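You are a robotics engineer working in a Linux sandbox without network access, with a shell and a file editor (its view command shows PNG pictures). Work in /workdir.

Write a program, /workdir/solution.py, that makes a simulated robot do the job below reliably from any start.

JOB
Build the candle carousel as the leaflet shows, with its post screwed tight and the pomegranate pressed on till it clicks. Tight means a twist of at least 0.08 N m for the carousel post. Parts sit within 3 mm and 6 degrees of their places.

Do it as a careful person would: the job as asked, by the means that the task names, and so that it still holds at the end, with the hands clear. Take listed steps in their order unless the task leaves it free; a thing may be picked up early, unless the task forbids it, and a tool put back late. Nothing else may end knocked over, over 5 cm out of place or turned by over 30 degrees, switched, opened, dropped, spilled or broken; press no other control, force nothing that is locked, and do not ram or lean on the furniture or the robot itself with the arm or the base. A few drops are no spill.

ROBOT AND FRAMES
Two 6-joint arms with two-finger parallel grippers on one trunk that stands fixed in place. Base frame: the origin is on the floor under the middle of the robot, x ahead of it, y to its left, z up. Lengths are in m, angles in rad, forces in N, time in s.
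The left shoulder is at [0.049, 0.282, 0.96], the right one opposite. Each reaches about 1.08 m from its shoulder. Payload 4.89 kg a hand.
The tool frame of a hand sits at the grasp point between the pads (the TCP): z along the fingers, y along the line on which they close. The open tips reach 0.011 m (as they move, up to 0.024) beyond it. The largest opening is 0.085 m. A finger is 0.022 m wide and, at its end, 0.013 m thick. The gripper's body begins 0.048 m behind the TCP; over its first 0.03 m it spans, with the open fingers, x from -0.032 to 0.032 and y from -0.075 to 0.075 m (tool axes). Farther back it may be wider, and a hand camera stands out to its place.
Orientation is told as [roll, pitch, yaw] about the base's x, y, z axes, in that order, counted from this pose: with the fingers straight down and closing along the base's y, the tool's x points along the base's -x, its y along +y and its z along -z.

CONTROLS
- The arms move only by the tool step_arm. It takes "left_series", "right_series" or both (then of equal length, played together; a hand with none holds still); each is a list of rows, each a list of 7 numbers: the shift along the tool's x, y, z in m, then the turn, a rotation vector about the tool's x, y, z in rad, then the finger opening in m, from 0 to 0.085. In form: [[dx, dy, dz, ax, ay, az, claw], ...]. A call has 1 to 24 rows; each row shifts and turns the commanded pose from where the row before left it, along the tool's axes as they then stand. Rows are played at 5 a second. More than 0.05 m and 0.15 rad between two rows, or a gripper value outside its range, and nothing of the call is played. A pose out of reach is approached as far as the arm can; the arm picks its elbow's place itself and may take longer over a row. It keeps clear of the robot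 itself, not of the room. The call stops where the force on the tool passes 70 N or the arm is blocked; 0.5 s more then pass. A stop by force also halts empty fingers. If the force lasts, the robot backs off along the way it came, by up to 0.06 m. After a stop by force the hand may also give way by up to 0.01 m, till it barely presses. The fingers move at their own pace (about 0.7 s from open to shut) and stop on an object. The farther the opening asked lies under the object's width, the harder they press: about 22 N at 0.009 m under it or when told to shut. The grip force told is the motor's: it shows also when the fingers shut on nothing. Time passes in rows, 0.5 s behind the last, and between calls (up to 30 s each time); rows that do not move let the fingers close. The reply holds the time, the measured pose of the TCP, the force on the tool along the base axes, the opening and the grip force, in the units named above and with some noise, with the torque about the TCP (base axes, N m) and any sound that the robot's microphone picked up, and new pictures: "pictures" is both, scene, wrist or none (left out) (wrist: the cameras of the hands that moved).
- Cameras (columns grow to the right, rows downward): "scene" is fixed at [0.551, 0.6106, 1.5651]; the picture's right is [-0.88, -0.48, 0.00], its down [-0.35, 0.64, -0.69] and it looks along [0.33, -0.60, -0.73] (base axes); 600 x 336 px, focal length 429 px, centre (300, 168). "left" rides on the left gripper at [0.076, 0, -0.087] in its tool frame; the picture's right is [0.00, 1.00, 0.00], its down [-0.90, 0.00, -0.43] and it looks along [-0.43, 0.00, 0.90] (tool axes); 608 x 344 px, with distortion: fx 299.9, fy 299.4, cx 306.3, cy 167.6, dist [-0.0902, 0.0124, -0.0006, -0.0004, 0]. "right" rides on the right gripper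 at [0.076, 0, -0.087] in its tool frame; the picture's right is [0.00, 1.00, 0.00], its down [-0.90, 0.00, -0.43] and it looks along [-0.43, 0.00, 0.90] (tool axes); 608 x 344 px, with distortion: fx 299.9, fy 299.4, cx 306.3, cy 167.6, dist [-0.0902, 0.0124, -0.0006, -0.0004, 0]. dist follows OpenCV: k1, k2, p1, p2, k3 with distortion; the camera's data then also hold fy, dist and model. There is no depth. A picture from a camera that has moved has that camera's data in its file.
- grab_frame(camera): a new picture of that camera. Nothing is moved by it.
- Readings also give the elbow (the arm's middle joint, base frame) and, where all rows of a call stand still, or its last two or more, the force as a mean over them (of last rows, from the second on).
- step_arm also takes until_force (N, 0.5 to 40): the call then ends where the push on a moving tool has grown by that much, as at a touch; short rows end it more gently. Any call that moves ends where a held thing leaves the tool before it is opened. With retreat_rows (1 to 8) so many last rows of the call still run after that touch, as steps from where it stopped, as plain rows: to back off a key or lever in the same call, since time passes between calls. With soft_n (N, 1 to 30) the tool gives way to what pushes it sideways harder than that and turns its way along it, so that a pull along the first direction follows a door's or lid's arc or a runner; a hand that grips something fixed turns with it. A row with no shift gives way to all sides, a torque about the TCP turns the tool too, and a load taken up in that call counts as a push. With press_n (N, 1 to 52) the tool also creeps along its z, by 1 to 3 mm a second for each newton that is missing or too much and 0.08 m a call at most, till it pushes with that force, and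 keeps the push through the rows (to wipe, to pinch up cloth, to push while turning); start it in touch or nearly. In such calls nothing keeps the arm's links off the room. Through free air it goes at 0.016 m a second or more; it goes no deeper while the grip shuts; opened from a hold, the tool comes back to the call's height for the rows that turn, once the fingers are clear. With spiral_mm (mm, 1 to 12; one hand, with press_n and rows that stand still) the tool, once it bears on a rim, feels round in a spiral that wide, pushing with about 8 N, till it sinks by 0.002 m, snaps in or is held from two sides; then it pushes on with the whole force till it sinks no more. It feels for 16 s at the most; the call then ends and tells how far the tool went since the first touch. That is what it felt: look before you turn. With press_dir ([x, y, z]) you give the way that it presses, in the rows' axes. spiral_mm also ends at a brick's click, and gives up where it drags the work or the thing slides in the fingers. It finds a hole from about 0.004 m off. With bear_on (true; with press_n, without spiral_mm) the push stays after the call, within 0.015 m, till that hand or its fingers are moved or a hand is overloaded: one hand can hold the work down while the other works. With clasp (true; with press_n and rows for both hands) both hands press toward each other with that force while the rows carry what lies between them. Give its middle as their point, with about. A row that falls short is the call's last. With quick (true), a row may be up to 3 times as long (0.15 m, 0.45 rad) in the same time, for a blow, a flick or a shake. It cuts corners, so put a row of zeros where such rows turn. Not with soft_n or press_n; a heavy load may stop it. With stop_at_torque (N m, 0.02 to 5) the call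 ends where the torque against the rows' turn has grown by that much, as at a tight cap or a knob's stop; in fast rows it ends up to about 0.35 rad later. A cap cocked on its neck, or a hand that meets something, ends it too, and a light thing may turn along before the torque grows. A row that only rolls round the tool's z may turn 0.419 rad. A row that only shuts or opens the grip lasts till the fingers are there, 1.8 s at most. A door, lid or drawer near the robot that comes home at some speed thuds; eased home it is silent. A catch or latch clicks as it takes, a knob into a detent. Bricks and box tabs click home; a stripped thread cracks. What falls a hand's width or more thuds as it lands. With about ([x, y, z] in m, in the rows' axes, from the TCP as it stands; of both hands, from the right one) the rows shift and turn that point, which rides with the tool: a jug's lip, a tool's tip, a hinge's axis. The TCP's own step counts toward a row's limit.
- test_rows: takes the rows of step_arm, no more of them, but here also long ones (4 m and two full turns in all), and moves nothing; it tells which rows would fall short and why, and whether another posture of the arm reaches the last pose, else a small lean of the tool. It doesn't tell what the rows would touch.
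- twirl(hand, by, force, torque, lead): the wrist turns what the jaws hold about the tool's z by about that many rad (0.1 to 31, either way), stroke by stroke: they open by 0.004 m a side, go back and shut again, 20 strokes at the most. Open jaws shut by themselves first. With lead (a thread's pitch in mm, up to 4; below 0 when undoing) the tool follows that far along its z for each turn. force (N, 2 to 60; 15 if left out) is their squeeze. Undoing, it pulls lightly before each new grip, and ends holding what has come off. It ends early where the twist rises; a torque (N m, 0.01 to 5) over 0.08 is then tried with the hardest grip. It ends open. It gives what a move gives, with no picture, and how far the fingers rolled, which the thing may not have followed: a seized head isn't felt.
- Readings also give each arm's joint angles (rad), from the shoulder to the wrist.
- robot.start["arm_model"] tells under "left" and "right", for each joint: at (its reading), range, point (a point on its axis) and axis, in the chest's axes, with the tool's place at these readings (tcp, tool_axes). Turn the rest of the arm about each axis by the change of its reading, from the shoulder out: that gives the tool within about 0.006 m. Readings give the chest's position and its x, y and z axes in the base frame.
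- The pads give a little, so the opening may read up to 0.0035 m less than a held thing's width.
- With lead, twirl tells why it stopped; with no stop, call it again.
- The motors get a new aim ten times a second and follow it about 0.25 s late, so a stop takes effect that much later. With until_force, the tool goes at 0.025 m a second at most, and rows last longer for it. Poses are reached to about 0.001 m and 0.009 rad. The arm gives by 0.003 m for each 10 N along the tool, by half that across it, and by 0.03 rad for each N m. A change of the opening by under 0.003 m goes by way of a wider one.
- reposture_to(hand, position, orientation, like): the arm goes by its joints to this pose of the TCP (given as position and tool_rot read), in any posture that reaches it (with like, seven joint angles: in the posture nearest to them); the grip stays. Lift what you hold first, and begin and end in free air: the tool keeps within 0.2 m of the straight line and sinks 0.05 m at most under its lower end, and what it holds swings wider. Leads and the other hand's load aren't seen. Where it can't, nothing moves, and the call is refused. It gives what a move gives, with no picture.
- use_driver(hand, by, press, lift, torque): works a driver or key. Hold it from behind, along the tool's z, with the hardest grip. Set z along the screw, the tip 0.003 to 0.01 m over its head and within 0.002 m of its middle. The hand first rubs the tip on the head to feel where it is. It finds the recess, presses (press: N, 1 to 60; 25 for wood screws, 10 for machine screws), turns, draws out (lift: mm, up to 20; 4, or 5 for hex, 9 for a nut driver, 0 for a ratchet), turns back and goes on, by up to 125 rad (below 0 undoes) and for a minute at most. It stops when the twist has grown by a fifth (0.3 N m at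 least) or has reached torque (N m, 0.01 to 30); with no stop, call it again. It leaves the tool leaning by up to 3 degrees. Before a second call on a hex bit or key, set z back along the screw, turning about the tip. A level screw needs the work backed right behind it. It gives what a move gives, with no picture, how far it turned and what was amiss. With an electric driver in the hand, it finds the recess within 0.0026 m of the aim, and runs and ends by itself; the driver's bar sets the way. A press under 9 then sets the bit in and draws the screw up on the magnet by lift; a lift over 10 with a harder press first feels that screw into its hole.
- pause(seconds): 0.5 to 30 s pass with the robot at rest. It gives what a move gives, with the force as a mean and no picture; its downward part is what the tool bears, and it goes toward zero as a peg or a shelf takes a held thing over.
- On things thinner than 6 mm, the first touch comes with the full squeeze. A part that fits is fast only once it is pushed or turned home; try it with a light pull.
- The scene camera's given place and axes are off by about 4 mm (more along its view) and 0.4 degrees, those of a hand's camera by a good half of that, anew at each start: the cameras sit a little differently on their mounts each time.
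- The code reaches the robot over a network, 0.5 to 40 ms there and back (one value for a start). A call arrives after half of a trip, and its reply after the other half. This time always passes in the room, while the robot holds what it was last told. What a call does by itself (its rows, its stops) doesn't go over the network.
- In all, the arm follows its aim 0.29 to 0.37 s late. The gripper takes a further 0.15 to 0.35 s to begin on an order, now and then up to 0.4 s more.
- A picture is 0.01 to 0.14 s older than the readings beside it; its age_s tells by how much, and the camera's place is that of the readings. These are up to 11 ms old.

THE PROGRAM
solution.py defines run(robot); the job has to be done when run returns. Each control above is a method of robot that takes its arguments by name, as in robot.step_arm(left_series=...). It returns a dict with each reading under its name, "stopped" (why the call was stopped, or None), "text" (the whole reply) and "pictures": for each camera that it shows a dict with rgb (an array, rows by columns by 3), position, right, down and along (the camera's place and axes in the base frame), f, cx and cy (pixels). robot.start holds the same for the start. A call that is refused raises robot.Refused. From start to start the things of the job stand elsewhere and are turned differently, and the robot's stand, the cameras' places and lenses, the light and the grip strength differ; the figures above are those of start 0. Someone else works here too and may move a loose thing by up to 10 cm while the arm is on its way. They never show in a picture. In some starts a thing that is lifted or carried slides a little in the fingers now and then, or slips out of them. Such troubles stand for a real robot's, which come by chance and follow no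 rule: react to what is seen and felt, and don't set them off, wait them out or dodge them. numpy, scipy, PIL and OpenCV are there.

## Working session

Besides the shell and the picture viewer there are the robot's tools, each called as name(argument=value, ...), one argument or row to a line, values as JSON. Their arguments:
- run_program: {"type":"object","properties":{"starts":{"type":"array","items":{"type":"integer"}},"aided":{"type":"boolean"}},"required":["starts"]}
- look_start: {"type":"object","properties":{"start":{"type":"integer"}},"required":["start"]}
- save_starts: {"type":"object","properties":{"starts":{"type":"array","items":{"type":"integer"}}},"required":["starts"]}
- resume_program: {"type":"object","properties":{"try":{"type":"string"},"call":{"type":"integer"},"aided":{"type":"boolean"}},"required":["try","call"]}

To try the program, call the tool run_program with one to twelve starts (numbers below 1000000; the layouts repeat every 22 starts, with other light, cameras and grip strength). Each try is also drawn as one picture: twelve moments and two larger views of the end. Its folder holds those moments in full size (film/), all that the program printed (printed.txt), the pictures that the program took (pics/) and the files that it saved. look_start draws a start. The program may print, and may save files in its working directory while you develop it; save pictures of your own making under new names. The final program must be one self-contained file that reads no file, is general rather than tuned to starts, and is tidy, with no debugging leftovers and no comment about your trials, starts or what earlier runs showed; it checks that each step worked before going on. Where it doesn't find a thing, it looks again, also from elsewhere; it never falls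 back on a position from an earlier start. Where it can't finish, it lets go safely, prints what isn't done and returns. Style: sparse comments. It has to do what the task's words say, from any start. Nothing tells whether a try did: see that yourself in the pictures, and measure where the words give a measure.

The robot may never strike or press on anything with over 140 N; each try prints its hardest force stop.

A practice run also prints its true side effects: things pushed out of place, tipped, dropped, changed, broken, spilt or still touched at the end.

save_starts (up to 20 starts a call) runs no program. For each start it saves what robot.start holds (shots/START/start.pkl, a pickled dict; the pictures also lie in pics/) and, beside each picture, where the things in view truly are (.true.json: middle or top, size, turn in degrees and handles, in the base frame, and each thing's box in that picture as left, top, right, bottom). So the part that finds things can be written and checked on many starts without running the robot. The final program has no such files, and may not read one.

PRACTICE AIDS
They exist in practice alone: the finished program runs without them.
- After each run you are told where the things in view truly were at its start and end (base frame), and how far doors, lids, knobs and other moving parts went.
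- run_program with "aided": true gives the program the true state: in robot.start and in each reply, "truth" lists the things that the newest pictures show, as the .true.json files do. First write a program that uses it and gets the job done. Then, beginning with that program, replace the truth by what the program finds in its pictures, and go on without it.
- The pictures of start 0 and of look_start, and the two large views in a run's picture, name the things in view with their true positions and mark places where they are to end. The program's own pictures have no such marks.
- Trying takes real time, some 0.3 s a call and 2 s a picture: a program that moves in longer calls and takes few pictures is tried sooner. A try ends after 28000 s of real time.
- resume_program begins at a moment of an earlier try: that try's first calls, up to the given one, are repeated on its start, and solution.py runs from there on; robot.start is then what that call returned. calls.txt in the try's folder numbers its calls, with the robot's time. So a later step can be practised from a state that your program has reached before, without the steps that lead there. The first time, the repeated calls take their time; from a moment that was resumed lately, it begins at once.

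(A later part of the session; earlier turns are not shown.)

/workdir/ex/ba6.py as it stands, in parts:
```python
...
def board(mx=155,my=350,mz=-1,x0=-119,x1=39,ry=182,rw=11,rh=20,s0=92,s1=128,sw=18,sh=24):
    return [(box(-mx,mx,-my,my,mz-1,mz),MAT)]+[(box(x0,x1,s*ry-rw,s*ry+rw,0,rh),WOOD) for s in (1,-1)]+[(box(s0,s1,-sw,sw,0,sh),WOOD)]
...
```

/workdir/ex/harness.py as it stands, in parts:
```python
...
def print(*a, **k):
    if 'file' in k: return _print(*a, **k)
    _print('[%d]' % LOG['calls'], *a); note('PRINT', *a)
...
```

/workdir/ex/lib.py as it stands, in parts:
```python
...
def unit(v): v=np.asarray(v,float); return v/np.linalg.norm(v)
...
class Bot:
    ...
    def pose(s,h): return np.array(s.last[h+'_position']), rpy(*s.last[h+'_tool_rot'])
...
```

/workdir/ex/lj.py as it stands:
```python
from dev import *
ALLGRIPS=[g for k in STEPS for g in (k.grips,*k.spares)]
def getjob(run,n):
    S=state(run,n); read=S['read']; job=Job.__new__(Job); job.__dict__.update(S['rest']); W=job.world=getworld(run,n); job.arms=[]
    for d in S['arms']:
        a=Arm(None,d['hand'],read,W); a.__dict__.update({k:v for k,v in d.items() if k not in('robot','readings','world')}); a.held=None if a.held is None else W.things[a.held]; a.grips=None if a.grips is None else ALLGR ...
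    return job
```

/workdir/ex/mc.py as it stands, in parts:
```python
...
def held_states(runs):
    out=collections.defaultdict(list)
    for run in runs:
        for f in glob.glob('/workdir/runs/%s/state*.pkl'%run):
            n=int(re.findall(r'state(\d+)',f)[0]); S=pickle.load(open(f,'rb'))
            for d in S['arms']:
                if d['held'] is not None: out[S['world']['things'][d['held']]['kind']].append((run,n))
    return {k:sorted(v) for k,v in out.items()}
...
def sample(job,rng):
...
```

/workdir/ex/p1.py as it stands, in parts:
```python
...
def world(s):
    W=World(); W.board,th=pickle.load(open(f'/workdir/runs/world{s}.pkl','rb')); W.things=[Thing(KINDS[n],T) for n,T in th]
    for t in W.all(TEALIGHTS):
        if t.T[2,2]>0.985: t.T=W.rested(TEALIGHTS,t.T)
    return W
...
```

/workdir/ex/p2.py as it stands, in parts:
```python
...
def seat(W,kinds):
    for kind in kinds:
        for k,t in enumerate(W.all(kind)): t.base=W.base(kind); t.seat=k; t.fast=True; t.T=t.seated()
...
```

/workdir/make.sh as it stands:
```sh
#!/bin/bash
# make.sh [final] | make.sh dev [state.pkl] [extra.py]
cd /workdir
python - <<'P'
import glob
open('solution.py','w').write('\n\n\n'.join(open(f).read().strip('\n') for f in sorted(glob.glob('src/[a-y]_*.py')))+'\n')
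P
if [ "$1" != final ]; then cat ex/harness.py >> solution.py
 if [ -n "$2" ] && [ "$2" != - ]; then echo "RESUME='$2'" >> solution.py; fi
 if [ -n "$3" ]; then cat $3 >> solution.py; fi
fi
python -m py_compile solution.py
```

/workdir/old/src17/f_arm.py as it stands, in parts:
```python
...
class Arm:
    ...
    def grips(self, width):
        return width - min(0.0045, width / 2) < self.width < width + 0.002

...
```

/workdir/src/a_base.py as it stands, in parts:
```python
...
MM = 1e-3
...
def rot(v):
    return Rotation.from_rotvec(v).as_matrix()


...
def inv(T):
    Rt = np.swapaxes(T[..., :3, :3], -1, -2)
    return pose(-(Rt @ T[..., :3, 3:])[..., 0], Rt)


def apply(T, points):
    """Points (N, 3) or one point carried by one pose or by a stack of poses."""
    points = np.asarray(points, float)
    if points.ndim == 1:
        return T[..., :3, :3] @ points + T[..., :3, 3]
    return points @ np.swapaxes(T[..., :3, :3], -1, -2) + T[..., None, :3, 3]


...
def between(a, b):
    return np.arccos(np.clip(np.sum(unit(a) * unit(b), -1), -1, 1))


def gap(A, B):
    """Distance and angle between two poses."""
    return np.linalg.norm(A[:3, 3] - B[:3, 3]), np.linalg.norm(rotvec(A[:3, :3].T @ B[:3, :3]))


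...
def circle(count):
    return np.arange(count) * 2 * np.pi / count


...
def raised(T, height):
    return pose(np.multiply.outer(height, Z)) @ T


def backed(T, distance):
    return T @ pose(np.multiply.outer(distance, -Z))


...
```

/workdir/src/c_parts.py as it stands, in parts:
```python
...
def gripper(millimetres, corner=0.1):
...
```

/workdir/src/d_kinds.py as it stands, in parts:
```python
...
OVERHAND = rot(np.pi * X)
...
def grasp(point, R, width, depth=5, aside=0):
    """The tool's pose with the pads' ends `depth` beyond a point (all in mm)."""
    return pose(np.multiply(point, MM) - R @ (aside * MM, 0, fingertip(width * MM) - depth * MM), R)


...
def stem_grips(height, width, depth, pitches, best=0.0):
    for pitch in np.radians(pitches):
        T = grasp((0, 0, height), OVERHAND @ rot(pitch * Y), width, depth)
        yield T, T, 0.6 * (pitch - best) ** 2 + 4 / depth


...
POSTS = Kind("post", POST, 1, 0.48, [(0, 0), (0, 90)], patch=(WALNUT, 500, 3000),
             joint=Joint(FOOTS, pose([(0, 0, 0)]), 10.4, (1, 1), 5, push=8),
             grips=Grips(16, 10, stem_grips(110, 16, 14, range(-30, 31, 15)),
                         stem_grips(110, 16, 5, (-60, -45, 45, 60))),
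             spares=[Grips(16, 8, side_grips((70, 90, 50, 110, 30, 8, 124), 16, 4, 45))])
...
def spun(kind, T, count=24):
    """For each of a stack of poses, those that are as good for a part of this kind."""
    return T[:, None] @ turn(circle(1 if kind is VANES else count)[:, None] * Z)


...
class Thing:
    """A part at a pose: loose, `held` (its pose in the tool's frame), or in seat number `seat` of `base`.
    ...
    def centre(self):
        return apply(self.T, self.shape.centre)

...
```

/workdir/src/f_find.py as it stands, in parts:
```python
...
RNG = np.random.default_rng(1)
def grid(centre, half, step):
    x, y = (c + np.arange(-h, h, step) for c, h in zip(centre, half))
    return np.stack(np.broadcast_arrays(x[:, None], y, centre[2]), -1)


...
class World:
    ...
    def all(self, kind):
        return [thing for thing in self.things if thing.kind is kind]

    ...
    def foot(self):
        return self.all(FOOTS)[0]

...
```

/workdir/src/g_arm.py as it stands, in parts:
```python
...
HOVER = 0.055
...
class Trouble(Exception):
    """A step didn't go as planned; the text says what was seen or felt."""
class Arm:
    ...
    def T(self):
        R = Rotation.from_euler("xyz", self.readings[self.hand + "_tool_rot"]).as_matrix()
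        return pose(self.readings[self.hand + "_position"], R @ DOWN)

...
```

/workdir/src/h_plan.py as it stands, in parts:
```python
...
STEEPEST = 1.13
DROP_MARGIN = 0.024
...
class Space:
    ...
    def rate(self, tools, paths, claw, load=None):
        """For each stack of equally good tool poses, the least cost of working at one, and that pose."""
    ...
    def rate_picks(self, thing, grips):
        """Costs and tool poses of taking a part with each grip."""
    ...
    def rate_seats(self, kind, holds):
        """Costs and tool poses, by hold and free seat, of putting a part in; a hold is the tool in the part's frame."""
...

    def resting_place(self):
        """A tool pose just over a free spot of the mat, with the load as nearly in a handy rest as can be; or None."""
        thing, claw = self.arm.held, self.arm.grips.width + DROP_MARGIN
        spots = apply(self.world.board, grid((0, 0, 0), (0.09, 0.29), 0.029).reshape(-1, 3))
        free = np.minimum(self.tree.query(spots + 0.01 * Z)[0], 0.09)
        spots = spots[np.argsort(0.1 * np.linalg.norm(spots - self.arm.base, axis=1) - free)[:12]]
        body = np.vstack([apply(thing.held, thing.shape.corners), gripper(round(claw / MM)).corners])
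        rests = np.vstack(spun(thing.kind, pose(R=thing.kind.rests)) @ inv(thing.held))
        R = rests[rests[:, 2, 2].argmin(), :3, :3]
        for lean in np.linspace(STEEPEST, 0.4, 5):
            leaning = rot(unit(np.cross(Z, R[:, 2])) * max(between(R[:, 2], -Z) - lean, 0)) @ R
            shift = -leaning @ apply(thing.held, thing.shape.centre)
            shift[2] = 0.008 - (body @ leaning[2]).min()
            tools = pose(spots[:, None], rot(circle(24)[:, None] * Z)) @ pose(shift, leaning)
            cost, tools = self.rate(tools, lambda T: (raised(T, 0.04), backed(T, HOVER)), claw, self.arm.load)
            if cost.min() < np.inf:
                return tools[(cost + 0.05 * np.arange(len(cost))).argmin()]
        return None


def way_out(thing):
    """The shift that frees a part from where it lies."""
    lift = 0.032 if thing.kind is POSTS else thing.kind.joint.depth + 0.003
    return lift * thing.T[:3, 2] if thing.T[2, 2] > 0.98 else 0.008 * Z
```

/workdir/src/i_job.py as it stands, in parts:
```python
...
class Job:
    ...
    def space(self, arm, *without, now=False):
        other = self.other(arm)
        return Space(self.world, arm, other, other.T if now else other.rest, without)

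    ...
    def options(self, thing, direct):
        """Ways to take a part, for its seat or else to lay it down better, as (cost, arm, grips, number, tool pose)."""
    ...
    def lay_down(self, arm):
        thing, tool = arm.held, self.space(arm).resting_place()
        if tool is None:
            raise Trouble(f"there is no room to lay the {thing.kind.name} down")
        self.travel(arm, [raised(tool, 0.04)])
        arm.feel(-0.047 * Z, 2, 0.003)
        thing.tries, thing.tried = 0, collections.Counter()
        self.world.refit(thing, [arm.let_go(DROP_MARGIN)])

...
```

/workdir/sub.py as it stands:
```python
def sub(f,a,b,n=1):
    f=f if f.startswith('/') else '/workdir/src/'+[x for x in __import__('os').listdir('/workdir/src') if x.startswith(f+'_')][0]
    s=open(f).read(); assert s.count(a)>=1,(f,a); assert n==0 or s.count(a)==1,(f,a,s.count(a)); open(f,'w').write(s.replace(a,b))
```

```bash
cd /workdir; cat src/f_find.py; cat ex/harness.py
```

```text
# ---------------------------------------------------------------- finding things

DESK_GUESS = 0.739
MAT_SIZE = np.array([0.155, 0.35])
MAT_HEIGHT = 0.009
DESK = np.array([(-0.185, -0.61), (0.41, 0.42)])
FIXTURE_CLOUD = RACKS.cloud(4 * MM)
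HOLDER = pose(0.11 * X)
LEVEL = spread((0.004, 0.004, 1e-5), (1e-5, 1e-5, 0.1))
RNG = np.random.default_rng(1)


def grid(centre, half, step):
    x, y = (c + np.arange(-h, h, step) for c, h in zip(centre, half))
    return np.stack(np.broadcast_arrays(x[:, None], y, centre[2]), -1)


def peaks(score, count, apart):
    top = score >= cv2.dilate(score, np.ones((apart, apart), np.uint8))
    where = np.argwhere(top)
    return where[np.argsort(-score[top])[:count]]


def blobs(view, height, colour, least, most):
    """Rays to the middles of the patches of one colour and size, the largest first."""
    mask = ((view.maps[colour] > 0.5) & view.clear).astype(np.uint8)
    _, _, stats, middles = cv2.connectedComponentsWithStats(mask)
    scale = np.linalg.norm(view.onto(middles, height) - view.eye, axis=1) / view.focal[0] / MM
    area = stats[:, 4] * scale ** 2 * (view.rays(middles) @ view.T[:3, 2]) ** 3
    return [(min(area[k] / most, 0.5) / scale[k], view.rays(middles[k]))
            for k in range(1, len(area)) if least < area[k] < most and stats[k, 4] > 10]


def discs(view, radius, places, step):
    """Rays to the most nearly round outlines of one radius in a level plane."""
    pixels = view.project(places)
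    seen = cv2.erode(view.shows(pixels).astype(np.uint8), np.ones((5, 5), np.uint8))
    flat = np.log(view.sample(pixels) + 10)
    slope = np.gradient(flat, axis=0) + 1j * np.gradient(flat, axis=1)
    edge = (slope ** 2).sum(-1)
    edge = edge / (np.abs(edge) + 0.003) * seen
    span = np.arange(-int(radius / step) - 3, int(radius / step) + 4)
    offset = span[:, None] + 1j * span
    ring = np.exp(-0.5 * (np.abs(offset) - radius / step) ** 2)
    ring = ring / ring.sum() * np.exp(2j * np.angle(offset))
    score = cv2.filter2D(edge.real, -1, ring.real) + cv2.filter2D(edge.imag, -1, ring.imag)
    return [(score[i, j], unit(places[i, j] - view.eye)) for i, j in peaks(score, 8, 9) if score[i, j] > 0.25]


def colour_score(kind, T, views, greed=0.0):
    """How well the pictures show a part's colours at each of a stack of poses; `greed` rewards covering more."""
    points, vivid, dark = apply(T, kind.points), np.isin(kind.colours, (RED, GREEN)), kind.colours == DARK
    worth = 2 * (vivid / max(vivid.sum(), 1) + dark / max(dark.sum(), 1)) / len(views)
    total, weight, gain = 0, 2, 0
    for view in views:
        pixels = view.project(points)
        facing = kind.facing[((apply(inv(T), view.eye) - kind.shape.centre) @ SIGHTS.T).argmax(1)] * view.shows(pixels)
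        suits, counts = view.suits(kind.colours, pixels), np.minimum(2 * facing, 1) * ~dark
        total, weight = total + dot(counts, suits), weight + counts.sum(1)
        gain = gain + (facing * (suits - 0.5 + 0.3 * dark)) @ worth
    return total / weight + greed * gain


def climb(kind, T, views, doubt):
    """Betters the best of a stack of poses by random steps of about the size of `doubt`."""
    start, score = apply(T, kind.shape.centre), colour_score(kind, T, views, 1)
    for keep, size in zip((40, 30, 20, 15, 10, 8, 6, 5, 4, 3), np.geomspace(1, 0.2, 10)):
        best = np.resize(np.argsort(-score)[:keep], 300)
        T, start = T[best], start[best]
        noise = RNG.normal(0, size, (300, 6)) @ np.linalg.cholesky(doubt).T
        noise[:min(keep, len(score))] = 0
        centre = apply(T, kind.shape.centre)
        T = pose(centre + noise[:, :3], rot(noise[:, 3:])) @ pose(-centre) @ T
        strayed = np.linalg.norm(centre + noise[:, :3] - start, axis=1)
        score = colour_score(kind, T, views, 1) - 0.03 * (strayed / 0.01) ** 2
    return T[score.argmax()]


class World:
    def __init__(self):
        self.board = None
        self.things = []
        self.last_seen = None

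    @property
    def unknown_height(self):
        """How high something may stand that isn't accounted for."""
        return 0.0 if self.all(FOOTS) and self.all(POSTS) else 0.21 if self.built() else 0.17

    def all(self, kind):
        return [thing for thing in self.things if thing.kind is kind]

    @property
    def foot(self):
        return self.all(FOOTS)[0]

    def built(self):
        return [thing for thing in self.things if thing.base]

    def base(self, kind):
        return self.all(kind.joint.base)[0]

    def free_seats(self, kind):
        taken = [thing.seat for thing in self.all(kind) if thing.base]
        return [k for k in range(kind.count) if k not in taken]

    def forget(self, thing):
        self.things.remove(thing)
        self.last_seen = np.r_[thing.centre[:2], self.board[2, 3]]

    def cover(self, *without):
        return [(BOARD, self.board)] + [(t.shape, t.T) for t in self.things if t not in without]

    def floor(self, points):
        on_mat = (np.abs(apply(inv(self.board), points)[..., :2]) < MAT_SIZE + 2 * MM).all(-1)
        height = self.board[2, 3] - MAT_HEIGHT * ~on_mat
        for foot in self.all(FOOTS):
            height = np.where(np.linalg.norm(points[..., :2] - foot.T[:2, 3], axis=-1) < 0.077, foot.T[2, 3], height)
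        return height

    def inward(self, points, margin):
        """The shifts that take points to a margin within the desk's edges."""
        local = apply(inv(self.board), points)[..., :2]
        return (np.clip(local, DESK[0] + margin, DESK[1] - margin) - local) @ self.board[:3, :2].T

    def on_desk(self, point):
        return not self.inward(point, -0.025).any()

    def find_board(self, views):
        step = 0.006
        places = grid((0.8, 0, DESK_GUESS), (0.6, 0.8), step)
        total, count = 0, 1e-3
        for view in views:
            pixels = view.project(places)
            total = total + view.shows(pixels) * (view.suits(MAT, pixels) - view.suits(WOOD, pixels))
            count = count + view.shows(pixels)
        plan, best = total / count, (0, None)
        for yaw in np.radians(np.arange(-88, 90, 2)):
            local = grid((0, 0, 0.002), (0.42, 0.42), step) @ rot(yaw * Z)
            outside = (np.abs(local[..., :2]) - MAT_SIZE).max(-1)
            mask = np.where(outside < 0, 0.3 + 0.7 * (outside > -0.03), -1.0 * (outside < 0.03))
            racks = (np.abs(np.abs(local[..., 1]) - 0.182) < 0.011) & (np.abs(local[..., 0] + 0.04) < 0.08)
            mask[racks] = -2
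            score = cv2.filter2D(plan, -1, mask / np.abs(mask).sum(), borderType=cv2.BORDER_CONSTANT)
            if score.max() > best[0]:
                best = score.max(), pose(places.reshape(-1, 3)[score.argmax()], rot(yaw * Z))
        if best[0] < 0.2:
            return False
        T, share, _ = fit(BOARD, best[1], views, (), spread(0.02, (1e-4, 1e-4, 0.05)), (12, 8, 5, 3, 2))
        if share > 0.3:
            self.board = T
        return share > 0.3

    def find_leaflet(self, views):
        face = np.array([(0.45 * h, y, h) for h in (0.008, 0.03, 0.06) for y in np.linspace(-0.2, 0.2, 21)])
        beside = np.array([(-0.01, y, 0) for y in np.linspace(-0.22, 0.22, 21)]
                          + [(x, s * y, 0) for x in (0, 0.01, 0.02) for y in (0.22, 0.23, 0.24) for s in (1, -1)])
        T = self.board @ pose(grid((0.2, 0, -MAT_HEIGHT), (0.06, 0.25), 0.005).reshape(-1, 3))
        score = 0
        for view in views:
            for points, sign in ((face, -1), (beside, 1)):
                pixels = view.project(apply(T, points))
                score = score + (sign * view.shows(pixels) * (view.suits(WOOD, pixels) - 0.5)).sum(1)
        T, share, _ = fit(LEAFLET, T[score.argmax()], views, (), spread((0.01, 0.01, 1e-4), (1e-4, 1e-4, 0.04)))
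        self.things = [t for t in self.things if t.kind is not LEAFLETS] + [Thing(LEAFLETS, T)]
        return share > 0.2

    def explained(self, view, ray, by_patch):
        """Whether a ray meets a known thing that may look like a part."""
        fan = unit(ray + 0.012 * np.array([X, -X, Y, -Y, 0 * X]))
        return view.covered(fan, np.full(5, np.inf), self.cover(*self.all(FOOTS) * by_patch)[1:]).sum() > 1

    def spot(self, view, ray):
        return view.eye + ray * (self.board[2, 3] + 0.012 - view.eye[2]) / min(ray[2], -1e-3)

    def oddities(self, view):
        """Places on the desk where a picture shows red or green that nothing known accounts for."""
        rays = [ray for colour in (RED, GREEN) for _, ray in blobs(view, self.board[2, 3], colour, 20, 3000)]
        spots = [self.spot(view, ray) for ray in rays if not self.explained(view, ray, True)]
        return list(filter(self.on_desk, spots))

    def guess(self, kind, view, ray, by_patch, views, odd):
        """The pose, usual or `odd`, in which a part on this ray would show its colours best."""
        count, level = 1600 if odd else 400, kind is FOOTS
        R = rot(RNG.uniform(0, 7, (count, 1)) * Z) @ rot(RNG.normal(0, 0.06 * (not level), (count, 3)))
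        R = R @ RNG.choice(kind.lies if odd else kind.rests, count)
        if odd and not level:
            R[::2] = Rotation.random(count // 2, RNG).as_matrix()
        if by_patch:
            mark = R @ kind.points[kind.colours == kind.patch[0]].mean(0)
        else:
            mark = R @ kind.shape.centre + R[:, :, 2] * R[:, 2:, 2] * kind.disc[1] / 2
        ground = self.floor(self.spot(view, ray))
        lowest = (R[:, 2] @ kind.shape.corners[::3].T).min(1)
        height = ground + mark[:, 2] - lowest + RNG.choice((0, 0, 0, 0.005, 0.012), count) * (not level)
        T = pose(view.eye + ray * ((height - view.eye[2]) / ray[2])[:, None] - mark, R)
        return climb(kind, T, views, LEVEL if level else spread(0.003, 0.15) * (1 if by_patch else 0.2))

    def rested(self, kind, T):
        """The nearest pose in which a round part lies still on the mat or the desk."""
        rests = kind.lies[:, :, 2] @ rot(-np.arctan2(T[1, 2], T[0, 2]) * Z)
        R = align(T[:3, 2], rests[(rests @ T[:3, 2]).argmax()]) @ T[:3, :3]
        centre = apply(T, kind.shape.centre)
        centre[2] = self.floor(centre) - ((kind.shape.corners - kind.shape.centre) @ R[2]).min()
        return pose(centre - R @ kind.shape.centre, R)

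    def test(self, kind, T, views, without=()):
        """Fits a part near a pose; its merit tells how well the pictures bear it out."""
        def attempt(T, doubt, reaches, favour=1.0):
            T, share, count = fit(kind.shape, T, views, self.cover(*without), doubt, reaches)
            return favour * share * count * colour_score(kind, T[None], views, 1)[0], T, share, count

        first, doubt = T, LEVEL if kind is FOOTS else spread(0.005, 0.15)
        tried = [attempt(T, doubt, (6, 5, 4, 3, 2, 2))]
        for twins in kind.twins:
            T = tried[0][1] @ twins
            tried.append(attempt(T[colour_score(kind, T, views, 1).argmax()], doubt, (3, 2, 2)))
        if kind not in (FOOTS, VANES):
            for start in (first, max(tried, key=itemgetter(0))[1]):
                tried.append(attempt(self.rested(kind, start), LEVEL, (6, 4, 3, 2), 1.4))
        _, T, share, count = max(tried, key=itemgetter(0))
        lowest = apply(T, kind.shape.corners)[:, 2].min() - self.board[2, 3] + MAT_HEIGHT
        buried = np.mean(RACKS.distance(apply(inv(self.board) @ T, kind.cloud)) < 0)
        merit = share * colour_score(kind, T[None], views)[0] / kind.par * ramp(count, 8, 20)
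        return Thing(kind, T, merit * (-0.006 < lowest < 0.2 and buried < 0.27))

    def missing(self, kind):
        return kind.count - len(self.all(kind))

    def lacking(self):
        return [kind for kind in (FOOTS, *STEPS) if self.missing(kind)]

    def admit(self, thing):
        if thing.merit > 0.55 and self.missing(thing.kind):
            if all(np.linalg.norm(thing.centre - t.centre) > 0.012 for t in self.things):
                self.things.append(thing)

    def places(self, kind):
        """The holder and the free seats in which a part may stand."""
        bases = [base for base in self.all(kind.joint and kind.joint.base) if base.base or base.kind is FOOTS]
        seats = [base.T @ kind.joint.seats[k] for base in bases for k in self.free_seats(kind)]
        return [self.board @ HOLDER, *(raised(T, THREAD) for T in seats)] if kind is POSTS else seats

    def search(self, kinds, views, blanks=False):
        """Adds the missing parts that the pictures show; with `blanks`, also those that hide their colour."""
        seeds, level = [], self.board[2, 3] + 0.012
        for kind in filter(self.missing, kinds):
            for T in self.places(kind):
                if colour_score(kind, T[None], views)[0] > 0.35:
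                    self.admit(self.test(kind, T, views))
        for view, kind in itertools.product(views, filter(self.missing, kinds)):
            if kind.patch:
                seeds += [(*seed, view, kind, True) for seed in blobs(view, level, *kind.patch)]
            if kind.disc and (blanks or not kind.patch):
                places = grid(view.onto(view.size * (0.5, 0.4), level + 0.003), (0.3, 0.42), kind.disc[0] / 14)
                seeds += [(*seed, view, kind, False) for seed in discs(view, kind.disc[0], places, kind.disc[0] / 14)]
        examined = []
        for _, ray, view, kind, by_patch in sorted(seeds, key=lambda seed: (not seed[4], -seed[0])):
            spot = self.spot(view, ray)
            if not self.missing(kind) or sum(k is kind and np.linalg.norm(spot - s) < 0.015 for k, s in examined) > 2:
                continue
            if not self.on_desk(spot) or (kind is not FOOTS and self.explained(view, ray, by_patch)):
                continue
            seeing = [v for v in views if v.inside(v.project(spot), -20)]
            seeing = sorted(seeing, key=lambda v: np.linalg.norm(v.eye - spot) * (v is not view))[:4]
            rivals = [k for k in (TEALIGHTS, FINIALS) if by_patch and kind.patch[0] == RED] or [kind]
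            best = Thing(kind, None)
            for odd in (False, True):
                for rival in rivals if best.merit < 0.85 else ():
                    T = self.guess(rival, view, ray, by_patch, seeing, odd)
                    if colour_score(rival, T[None], seeing)[0] > 0.45:
                        thing = self.test(rival, T, seeing)
                        best = thing if thing.merit > best.merit + 0.1 * odd else best
            self.admit(best)
            examined.append((kind, spot))

    def search_all(self, views, blanks=False):
        for kinds in ([FOOTS], [POSTS], [VANES], [TEALIGHTS, FINIALS], [HUBS]):
            self.search(kinds, views, blanks)

    def move(self, thing, T):
        """Notes a new pose; what sits on the thing goes along."""
        change, thing.T = T @ inv(thing.T), T
        for other in self.things:
            if other.base is thing:
                self.move(other, change @ other.T)

    def claim(self, thing):
        """Notes a loose part as seated if it lies in one of its seats already; tells whether it does."""
        kind, trial = thing.kind, copy.copy(thing)
        trial.base, trial.fast = self.base(kind), kind is not POSTS
        for number in self.free_seats(kind):
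            trial.seat = number
            if offset(kind, trial.seated(), thing.T) < 0.7 * kind.joint.slack:
                thing.base, thing.seat, thing.fast = trial.base, number, trial.fast
        return thing.base is not None

    def exposed(self, thing, view):
        """The share of a thing that a picture ought to show."""
        points = apply(thing.T, thing.kind.points)
        rays, distance = unit(points - view.eye), np.linalg.norm(points - view.eye, axis=1)
        return np.mean(view.shows(view.project(points)) & ~view.covered(rays, distance, self.cover(thing)[1:]))

    def refit(self, thing, views):
        """Brings a loose thing's pose up to date, or forgets the thing if it isn't there."""
        found = self.test(thing.kind, thing.T, views, [thing])
        if found.merit > 0.45:
            thing.T = found.T
        else:
            self.forget(thing)
        return found.merit > 0.45

    def update(self, view, wanted):
        """Checks the wanted thing and its neighbours against a picture; tells whether all are as they were."""
        same = True
        for thing in [t for t in self.things if t.kind in STEPS and t.base is None and t.held is None]:
            before = thing.T
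            if thing is wanted or (np.linalg.norm(thing.centre - view.eye) < 0.3 and self.exposed(thing, view) > 0.8
                                   and colour_score(thing.kind, thing.T[None], [view])[0] < 0.6):
                same &= self.refit(thing, [view]) and offset(thing.kind, before, thing.T) < 0.004
        self.search_all([view])
        return same

    def wound(self, hub, views):
        """The seated hub's pose, turned to where the pictures show its slots and its vanes."""
        T, away = hub.seated() @ SPINS, np.pi - np.abs(circle(len(SPINS)) - np.pi)
        slots = np.tile(colour_score(HUBS, T, views, 1).reshape(6, -1).mean(0), 6)
        score = slots + 0.15 * np.exp(-(away / 0.1) ** 2) + 0.15 * (away < np.pi / 6)
        for vane in (thing for thing in self.all(VANES) if thing.base):
            score += colour_score(VANES, T @ VANES.joint.seats[vane.seat] @ DROOP, views)
        return T[score.argmax()]

    def track(self, base, views):
        """Brings the pose of the foot, the post or the hub up to date; tells whether the pictures showed it."""
        if base.kind is HUBS:
            start, doubt = self.wound(base, views), spread((0.003, 0.003, 0.0003), (0.015, 0.015, 0.08))
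        else:
            start, doubt = base.seated() if base.base else base.T, LEVEL
        T, share, count = fit(base.shape, start, views, self.cover(base), doubt, (7, 5, 3, 2, 2))
        seen = share > 0.7 * base.kind.par and count > 25
        if seen:
            self.move(base, T)
        return seen

    def sits(self, thing, view):
        """Whether a picture shows a part in its seat."""
        for hub in (other for other in (thing, thing.base) if other.kind is HUBS):
            self.track(hub, [view])
        seat, centre = thing.seated(), thing.shape.centre
        T, share, _ = fit(thing.shape, seat, [view], self.cover(thing), spread(0.002, 0.06))
        near = np.linalg.norm(apply(T, centre) - apply(seat, centre)) < thing.kind.joint.slack
        return share > 0.6 * thing.kind.par and near and between(T[:3, 2], seat[:3, 2]) < 0.14

# ================= development harness (not part of the final program)
import pickle, copyreg, time, os, sys
np.set_printoptions(precision=3, suppress=True, linewidth=170)
KINDS = {k.name: k for k in (FOOTS, *STEPS, LEAFLETS)}
ALLGRIPS = [g for k in STEPS for g in (k.grips, *k.spares)]
LOG = dict(calls=0, views=[], events=[])
def note(*a):
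    with open('notes.txt', 'a') as f: print('[%d]' % LOG['calls'], *a, file=f)
_print = print
def print(*a, **k):
    if 'file' in k: return _print(*a, **k)
    _print('[%d]' % LOG['calls'], *a); note('PRINT', *a)
class Spy:
    def __init__(s, robot): s.r = robot; s.start = robot.start; s.Refused = robot.Refused
    def __getattr__(s, name):
        def call(**k):
            LOG['calls'] += 1
            r = getattr(s.r, name)(**k)
            if 'truth' in r: LOG['truth'] = r['truth']
            h = 'left' if 'left_series' in k or k.get('hand') == 'left' else 'right'
            heard = [l for l in r['text'].splitlines() if l.startswith('heard')]
            with open('moves.txt', 'a') as f:
                _print(LOG['calls'], name, h, len(k.get(h + '_series', [])), {a: b for a, b in k.items() if 'series' not in a and a != 'hand'}, 't', r.get('time'), r.get(h + '_position'), 'F', r.get(h + '_contact_force'), 'w', r.get(h + '_gripper_width'), r.get('stopped') or '', *heard, file=f)
            if heard: note(*heard)
            if name == 'step_arm' and k.get('pictures'):
                LOG['views'].append(LOG['calls'])
                pickle.dump(dict(pic=r['pictures'][h], cam=h, read={a: b for a, b in r.items() if a not in ('pictures', 'text')}), open('view%d.pkl' % LOG['calls'], 'wb'))
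            return r
        return call
def dump_state(job):
    W = job.world; ix = {id(t): k for k, t in enumerate(W.things)}
    things = [dict(t.__dict__, kind=t.kind.name, shape=None, base=ix.get(id(t.base)), tried=collections.Counter()) for t in W.things]
    arms = [dict(a.__dict__, robot=None, readings=None, world=None, held=ix.get(id(a.held)), grips=a.grips and ALLGRIPS.index(a.grips)) for a in job.arms]
    rest = {}
    read = {k: v for k, v in job.arms[0].readings.items() if k != 'pictures'}
    pickle.dump(dict(world=dict(W.__dict__, things=things), arms=arms, rest=rest, read=read, calls=LOG['calls']), open('state%d.pkl' % LOG['calls'], 'wb'))
def load_state(path, robot):
    S = pickle.load(open(path, 'rb')); read = S['read']
    job = Job.__new__(Job); job.__dict__.update(S['rest']); W = job.world = World(); W.__dict__.update(S['world'])
    W.things = []
    for d in S['world']['things']:
        t = Thing(KINDS[d['kind']], d['T']); t.__dict__.update({k: v for k, v in d.items() if k not in ('kind', 'shape')}); W.things.append(t)
    for t in W.things: t.base = None if t.base is None else W.things[t.base]
    job.arms = []
    for d in S['arms']:
        a = Arm(robot, d['hand'], read, W); a.__dict__.update({k: v for k, v in d.items() if k not in ('robot', 'readings', 'world')}); a.held = None if a.held is None else W.things[a.held]; a.grips = None if a.grips is None else ALLGRIPS[a.grips]; job.arms.append(a)
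    LOG['calls'] = S['calls']
    return job
def wrap(cls, name, after=None, before=None):
    old = getattr(cls, name)
    def new(self, *a, **k):
        pre = before(self, *a, **k) if before else None
        r = old(self, *a, **k)
        if after: after(self, r, pre, *a, **k)
        return r
    setattr(cls, name, new)
def diff(A, B, axes=None):
    axes = A if axes is None else axes
    return 'mm %s deg %s' % (np.round((B[:3, 3] - A[:3, 3]) @ axes[:3, :3] * 1000, 1), np.round(np.degrees(rotvec(B[:3, :3] @ A[:3, :3].T) @ axes[:3, :3]), 1))
def mid(t, T): return T @ pose((0.018, 0, -0.0128) if t.kind is VANES else (0, 0, 0))
wrap(Job, 'step', before=lambda j: dump_state(j))
wrap(Job, 'take', before=lambda j, arm, t, G, g, tool: note('take', t.kind.name, t.centre, 'tilt %.0f' % np.degrees(between(t.T[:3, 2], Z)), arm.hand, 'set', [t.kind.grips, *t.kind.spares].index(G), 'grip', g, 'pitch %.0f skew %.1f lean %.0f' % (np.degrees(np.arctan2(G.after[g][0, 2], -G.after[g][2, 2])), gap(G.after[g], G.before[g])[1], np.degrees(between(tool[:3, 2], -Z)))))
wrap(Job, 'sight_load', before=lambda j, arm, v, **k: arm.held.held, after=lambda j, r, pre, arm, v, **k: note('  load' + '(felt)' * bool(k.get('felt')), ' '.join('%.2f' % e[4][1] for e in LOG['events'] if e[0] == LOG['calls'] and e[1] == 'sight_load'), diff(mid(arm.held, pre), mid(arm.held, arm.held.held), np.eye(4))))
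wrap(World, 'track', before=lambda w, b, v: b.T, after=lambda w, r, pre, b, v: note('  track', b.kind.name, r, '%.2f n %.0f' % LOG['events'][-1][4][1:], diff(pre, b.T, np.eye(4))))
wrap(World, 'sits', after=lambda w, r, pre, t, v: note('  sits', t.kind.name, r, '%.2f n %.0f' % LOG['events'][-1][4][1:], diff(*(T @ pose(t.shape.centre) for T in (LOG['events'][-1][3], LOG['events'][-1][4][0])))))
wrap(Job, 'insert', before=lambda j, arm, *a: (LOG['calls'], arm.held.held), after=lambda j, r, pre, arm, seat: note('  insert', arm.held.kind.name, r, 'calls', LOG['calls'] - pre[0], 'end', diff(mid(arm.held, arm.held.tool_for(seat, arm.aim) @ arm.held.held), mid(arm.held, arm.held.T), seat)))
wrap(Job, 'lay_down', before=lambda j, arm: note('lay_down', arm.held.kind.name))
wrap(Job, 'look_around', before=lambda j, hints: j.world.lacking() and note('look_around', [k.name for k in j.world.lacking()], len(hints)))
wrap(World, 'refit', before=lambda w, t, v: t.T, after=lambda w, r, pre, t, v: note('  refit', t.kind.name, r, 'offset %.1f tilt %.0f' % (1000 * offset(t.kind, pre, t.T), np.degrees(between(t.T[:3, 2], Z)))))
wrap(World, 'admit', before=lambda w, t: len(w.things), after=lambda w, r, pre, t: len(w.things) > pre and LOG['calls'] > 10 and note('  found', t.kind.name, t.centre, 'tilt %.0f merit %.2f' % (np.degrees(between(t.T[:3, 2], Z)), t.merit)))
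_fit = fit
def fit(shape, T, views, cover, doubt, *a):
    r = _fit(shape, T, views, cover, doubt, *a)
    who = sys._getframe(1).f_code.co_name
    if who == 'attempt': who = sys._getframe(2).f_code.co_name
    if who in ('sits', 'sight_load', 'track'):
        LOG['events'].append((LOG['calls'], who, [k.name for k in KINDS.values() if k.shape is shape][0], T, r, [v.T for v in views]))
    return r
RESUME = None
PATIENCE = 18
_run = run
def run(robot):
    global Job
    robot = Spy(robot); t0 = time.process_time()
    job = load_state(RESUME, robot) if RESUME else Job(robot)
    if RESUME: job.survey = lambda: None
    cls, Job = Job, lambda robot: job
    try: _run(robot)
    finally:
        Job = cls
        pickle.dump(LOG['events'], open('events.pkl', 'wb')); dump_state(job)
        print('cpu %.0f s, time %s' % (time.process_time() - t0, job.arms[0].readings['time']))
```

```bash
cd /workdir/ex; cat > lp.py <<'E'
from lj import *
job=getjob('025_start0',50); W=job.world; t=W.all(POSTS)[0]
print(t.T, W.board[:3,3], W.foot.T[:3,3])
G=POSTS.grips
for arm in job.arms:
    sp=job.space(arm,t,W.foot)
    print(arm.hand,'seats',sp.rate_seats(POSTS,G.after)[0].min(1))
    c=t.centre.copy(); T0=t.T
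    for yaw in circle(8):
        t.T=pose(c,rot(yaw*Z))@pose(-c)@T0
        print(' yaw %.0f'%np.degrees(np.arctan2(t.T[1,2],t.T[0,2])),job.space(arm,t).rate_picks(t,G)[0])
    t.T=T0
for k in range(len(G.after)):
    tools=spun(POSTS,t.T[None])[0]@G.before[k]; T=tools[tools[:,2,2].argmin()]
    print(k,'lean %.0f'%np.degrees(between(T[:3,2],-Z)),'low',1000*(apply(T,gripper(36).corners)[:,2].min()-W.board[2,3]))
E
python lp.py
```

```text
[[ 0.119  0.228 -0.966  0.819]
 [-0.449 -0.856 -0.257 -0.113]
 [-0.886  0.464 -0.     0.747]
 [ 0.     0.     0.     1.   ]] [ 0.835 -0.02   0.739] [ 0.78  -0.02   0.757]
left seats [0.073 0.024 0.006 0.085 0.129 0.254 0.152 0.218 0.38 ]
 yaw -165 [inf inf inf inf inf inf inf inf inf]
 yaw -120 [inf inf inf inf inf inf inf inf inf]
 yaw -75 [inf inf inf inf inf inf inf inf inf]
 yaw -30 [inf inf inf inf inf inf inf inf inf]
 yaw 15 [inf inf inf inf inf inf inf inf inf]
 yaw 60 [inf inf inf inf inf inf inf inf inf]
 yaw 105 [inf inf inf inf inf inf inf inf inf]
 yaw 150 [inf inf inf inf inf inf inf inf inf]
right seats [0.071 0.021 0.004 0.069 0.127 0.253 0.15  0.198 0.377]
 yaw -165 [inf inf inf inf inf inf inf inf inf]
 yaw -120 [inf inf inf inf inf inf inf inf inf]
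 yaw -75 [inf inf inf inf inf inf inf inf inf]
 yaw -30 [inf inf inf inf inf inf inf inf inf]
 yaw 15 [inf inf inf inf inf inf inf inf inf]
 yaw 60 [inf inf inf inf inf inf inf inf inf]
 yaw 105 [inf inf inf inf inf inf inf inf inf]
 yaw 150 [inf inf inf inf inf inf inf inf inf]
0 lean 60 low -8.819793044390956
1 lean 75 low -26.12745715974507
2 lean 90 low -68.56668430315594
3 lean 75 low -63.70075887926197
4 lean 60 low -26.784801507990007
5 lean 30 low -1.6369615488843747
6 lean 45 low -3.3248059213386583
7 lean 45 low -3.3248059213387693
8 lean 30 low -1.6369615488843747
```

```bash
cd /workdir; python - <<'E'
from sub import sub
sub('d','''def stem_grips(height, width, depth, pitches, best=0.0):
    for pitch in np.radians(pitches):
        T = grasp((0, 0, height), OVERHAND @ rot(pitch * Y), width, depth)
''','''def stem_grips(height, width, depth, pitches, best=0.0, aside=0):
    for pitch in np.radians(pitches):
        T = grasp((0, 0, height), OVERHAND @ rot(pitch * Y), width, depth, aside * np.sign(pitch))
''')
sub('d','stem_grips(110, 16, 5, (-60, -45, 45, 60))','stem_grips(110, 16, 3.5, (-45, 45, 52, 60), aside=7)')
E
cd ex; python lp.py
```

```text
[[ 0.119  0.228 -0.966  0.819]
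 [-0.449 -0.856 -0.257 -0.113]
 [-0.886  0.464 -0.     0.747]
 [ 0.     0.     0.     1.   ]] [ 0.835 -0.02   0.739] [ 0.78  -0.02   0.757]
left seats [0.073 0.024 0.006 0.085 0.129 0.152 0.217 0.26  0.38 ]
 yaw -165 [inf inf inf inf inf inf inf inf inf]
 yaw -120 [inf inf inf inf inf inf inf inf inf]
 yaw -75 [inf inf inf inf inf inf inf inf inf]
 yaw -30 [inf inf inf inf inf inf inf inf inf]
 yaw 15 [inf inf inf inf inf inf inf inf inf]
 yaw 60 [inf inf inf inf inf inf inf inf inf]
 yaw 105 [inf inf inf inf inf inf inf inf inf]
 yaw 150 [  inf   inf   inf   inf   inf   inf 5.337 5.127 4.868]
right seats [0.071 0.021 0.004 0.069 0.127 0.15  0.198 0.256 0.377]
 yaw -165 [  inf   inf   inf   inf   inf   inf 5.338 5.129 4.87 ]
 yaw -120 [  inf   inf   inf   inf   inf   inf   inf 8.081 4.916]
 yaw -75 [  inf   inf   inf   inf   inf 6.965 7.009 5.224 4.961]
 yaw -30 [  inf   inf   inf   inf   inf   inf   inf   inf 5.018]
 yaw 15 [inf inf inf inf inf inf inf inf inf]
 yaw 60 [inf inf inf inf inf inf inf inf inf]
 yaw 105 [inf inf inf inf inf inf inf inf inf]
 yaw 150 [  inf   inf   inf   inf   inf 5.452 5.377 5.169 4.91 ]
0 lean 60 low -8.819793044390956
1 lean 75 low -26.12745715974507
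2 lean 90 low -68.56668430315594
3 lean 75 low -63.70075887926197
4 lean 60 low -26.784801507990007
5 lean 45 low 2.6806243824275544
6 lean 45 low 2.6806243824274434
7 lean 38 low 2.8684860278412883
8 lean 30 low 3.1581023956005483
```

```bash
cd /workdir; python - <<'E'
from sub import sub
s=open('src/h_plan.py').read()
a=s.index('    def resting_place(self):'); b=s.index('def way_out')
new='''    def resting_places(self):
        """Tool poses just over free spots of the mat, each with the handy rest that the load should fall into."""
        thing, claw = self.arm.held, self.arm.grips.width + DROP_MARGIN
        spots = apply(self.world.board, grid((0, 0, 0), (0.09, 0.29), 0.029).reshape(-1, 3))
        free = np.minimum(self.tree.query(spots + 0.01 * Z)[0], 0.09)
        spots = spots[np.argsort(0.1 * np.linalg.norm(spots - self.arm.base, axis=1) - free)[:12]]
        places = pose(spots[:, None], rot(circle(24)[:, None] * Z)).reshape(-1, 4, 4)
        corners, centre = apply(thing.held, thing.shape.corners), apply(thing.held, thing.shape.centre)
        rests = np.vstack(spun(thing.kind, pose(R=thing.kind.rests)) @ inv(thing.held))
        R = rests[rests[:, 2, 2].argmin(), :3, :3]

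        def over(R, points, height):
            return places @ pose(np.r_[-R[:2] @ centre, height - (points @ R[2]).min()], R)

        for lean in np.linspace(STEEPEST, 0.4, 5):
            leaning = rot(unit(np.cross(Z, R[:, 2])) * max(between(R[:, 2], -Z) - lean, 0)) @ R
            tools = over(leaning, np.vstack([corners, gripper(round(claw / MM)).corners]), 0.008)
            cost = self.rate(tools[:, None], lambda T: (raised(T, 0.04), backed(T, HOVER)), claw, self.arm.load)[0]
            order = np.argsort(cost + np.linspace(0, 0.5, len(cost)) + RNG.uniform(0, 1, len(cost)))
            if cost.min() < np.inf:
                return [(tools[k], over(R, corners, 0)[k] @ thing.held) for k in order[:20] if cost[k] < np.inf]
        return []


'''
open('src/h_plan.py','w').write(s[:a]+new+s[b:])
sub('i','''        thing, tool = arm.held, self.space(arm).resting_place()
        if tool is None:
            raise Trouble(f"there is no room to lay the {thing.kind.name} down")
''','''        """Lays the held part down, if may be where it can be taken straight to its seat."""
        thing, places = arm.held, self.space(arm).resting_places()
        if not places:
            raise Trouble(f"there is no room to lay the {thing.kind.name} down")
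        tool = next((tool for tool, T in places if self.options(Thing(thing.kind, T), True)), places[0][0])
''')
E
cd ex; cat > ld.py <<'E'
# for a spare pick anywhere: is there a resting place that leads to a direct grip?
from mc import *
runs=[r for r in sorted(os.listdir('/workdir/runs')) if r[:4] in('022_','023_') and r!='023_start54']
H=held_states(runs); N=int(sys.argv[1])
for name in sys.argv[2:]:
    res=collections.Counter(); out=[]; t0=time.time()
    for i in range(N):
        rng=np.random.default_rng(i); run,n=H[name][rng.integers(len(H[name]))]
        job=getjob(run,n); t=sample(job,rng)
        if job.options(t,True): res['direct']+=1; continue
        o=job.options(t,False)
        if not o: res['none']+=1; continue
        _,arm,G,k,tool=o[0]; tilt0=np.degrees(between(t.T[:3,2],Z))
        arm.held,arm.grips,t.held=t,G,inv(G.after[k])@G.before[k]@inv(tool)@t.T
        P=job.space(arm).resting_places()
        if not P: res['noroom']+=1; continue
        j=next((j for j,(tool,T) in enumerate(P) if job.options(Thing(t.kind,T),True)),None)
        res['ok' if j is not None else 'blind']+=1
        tool,T=P[j or 0]
        out.append('%d:%s/%d t%.0f>%.0f fall%.0f'%(i,j,len(P),tilt0,np.degrees(between(T[:3,2],Z)),np.degrees(gap(T,tool@t.held)[1])))
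    print(name,dict(res),'%.1fs each'%((time.time()-t0)/N),'; '.join(out),flush=True)
E
(python ld.py 25 post pomegranate hub > /tmp/a.txt 2>&1 &  python ld.py 25 vane tealight > /tmp/b.txt 2>&1; wait); cat /tmp/a.txt /tmp/b.txt
```

```text
post {'ok': 13, 'none': 1, 'direct': 11} 1.8s each 0:0/20 t90>90 fall0; 1:0/20 t90>90 fall0; 2:0/20 t90>90 fall0; 6:0/20 t90>90 fall0; 7:0/20 t90>90 fall0; 11:0/20 t90>90 fall0; 12:0/20 t90>90 fall0; 14:0/20 t90>90 fall0; 17:0/20 t90>90 fall0; 18:0/13 t90>90 fall0; 22:0/20 t90>90 fall0; 23:0/20 t90>90 fall0; 24:1/20 t90>90 fall0
pomegranate {'ok': 14, 'direct': 7, 'none': 4} 2.9s each 0:0/20 t77>77 fall0; 1:0/20 t77>77 fall0; 4:0/20 t77>77 fall0; 5:0/20 t77>77 fall0; 6:0/20 t77>77 fall0; 7:0/20 t77>77 fall0; 9:0/20 t77>77 fall0; 10:0/20 t77>77 fall0; 11:0/20 t77>77 fall0; 13:0/20 t77>77 fall0; 20:0/20 t77>77 fall0; 21:0/20 t77>77 fall0; 22:0/20 t77>77 fall0; 23:0/20 t77>77 fall0
hub {'ok': 11, 'direct': 14} 1.5s each 0:0/20 t90>0 fall40; 2:0/20 t90>0 fall25; 4:0/20 t180>0 fall55; 5:0/20 t180>0 fall70; 6:0/20 t180>0 fall70; 8:0/20 t90>0 fall25; 9:0/20 t90>0 fall40; 13:0/20 t180>0 fall55; 14:0/20 t180>0 fall55; 17:0/20 t180>0 fall70; 21:0/20 t180>0 fall70
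vane {'direct': 10, 'ok': 15} 1.6s each 1:0/20 t104>23 fall27; 2:0/20 t150>27 fall25; 5:0/20 t150>27 fall25; 6:0/20 t104>23 fall27; 8:0/20 t104>27 fall21; 9:0/20 t81>27 fall18; 10:0/20 t104>27 fall18; 11:0/20 t150>27 fall25; 13:0/20 t104>27 fall21; 14:0/20 t81>27 fall18; 16:0/20 t135>4 fall40; 20:0/20 t104>27 fall18; 21:0/20 t150>27 fall89; 23:0/20 t135>4 fall55; 24:0/20 t27>23 fall0
tealight {'ok': 12, 'none': 2, 'direct': 11} 2.3s each 0:0/20 t180>0 fall70; 3:0/20 t90>0 fall25; 4:0/20 t180>0 fall81; 5:0/20 t180>0 fall55; 9:0/20 t180>0 fall55; 10:0/15 t180>0 fall55; 13:0/15 t180>0 fall70; 14:0/20 t180>0 fall55; 16:0/9 t180>0 fall70; 17:0/20 t180>0 fall55; 19:0/20 t180>0 fall70; 20:0/15 t180>0 fall85
```

```bash
cd /workdir; ./make.sh dev - ex/drop.py
```

```text
(no output)
```

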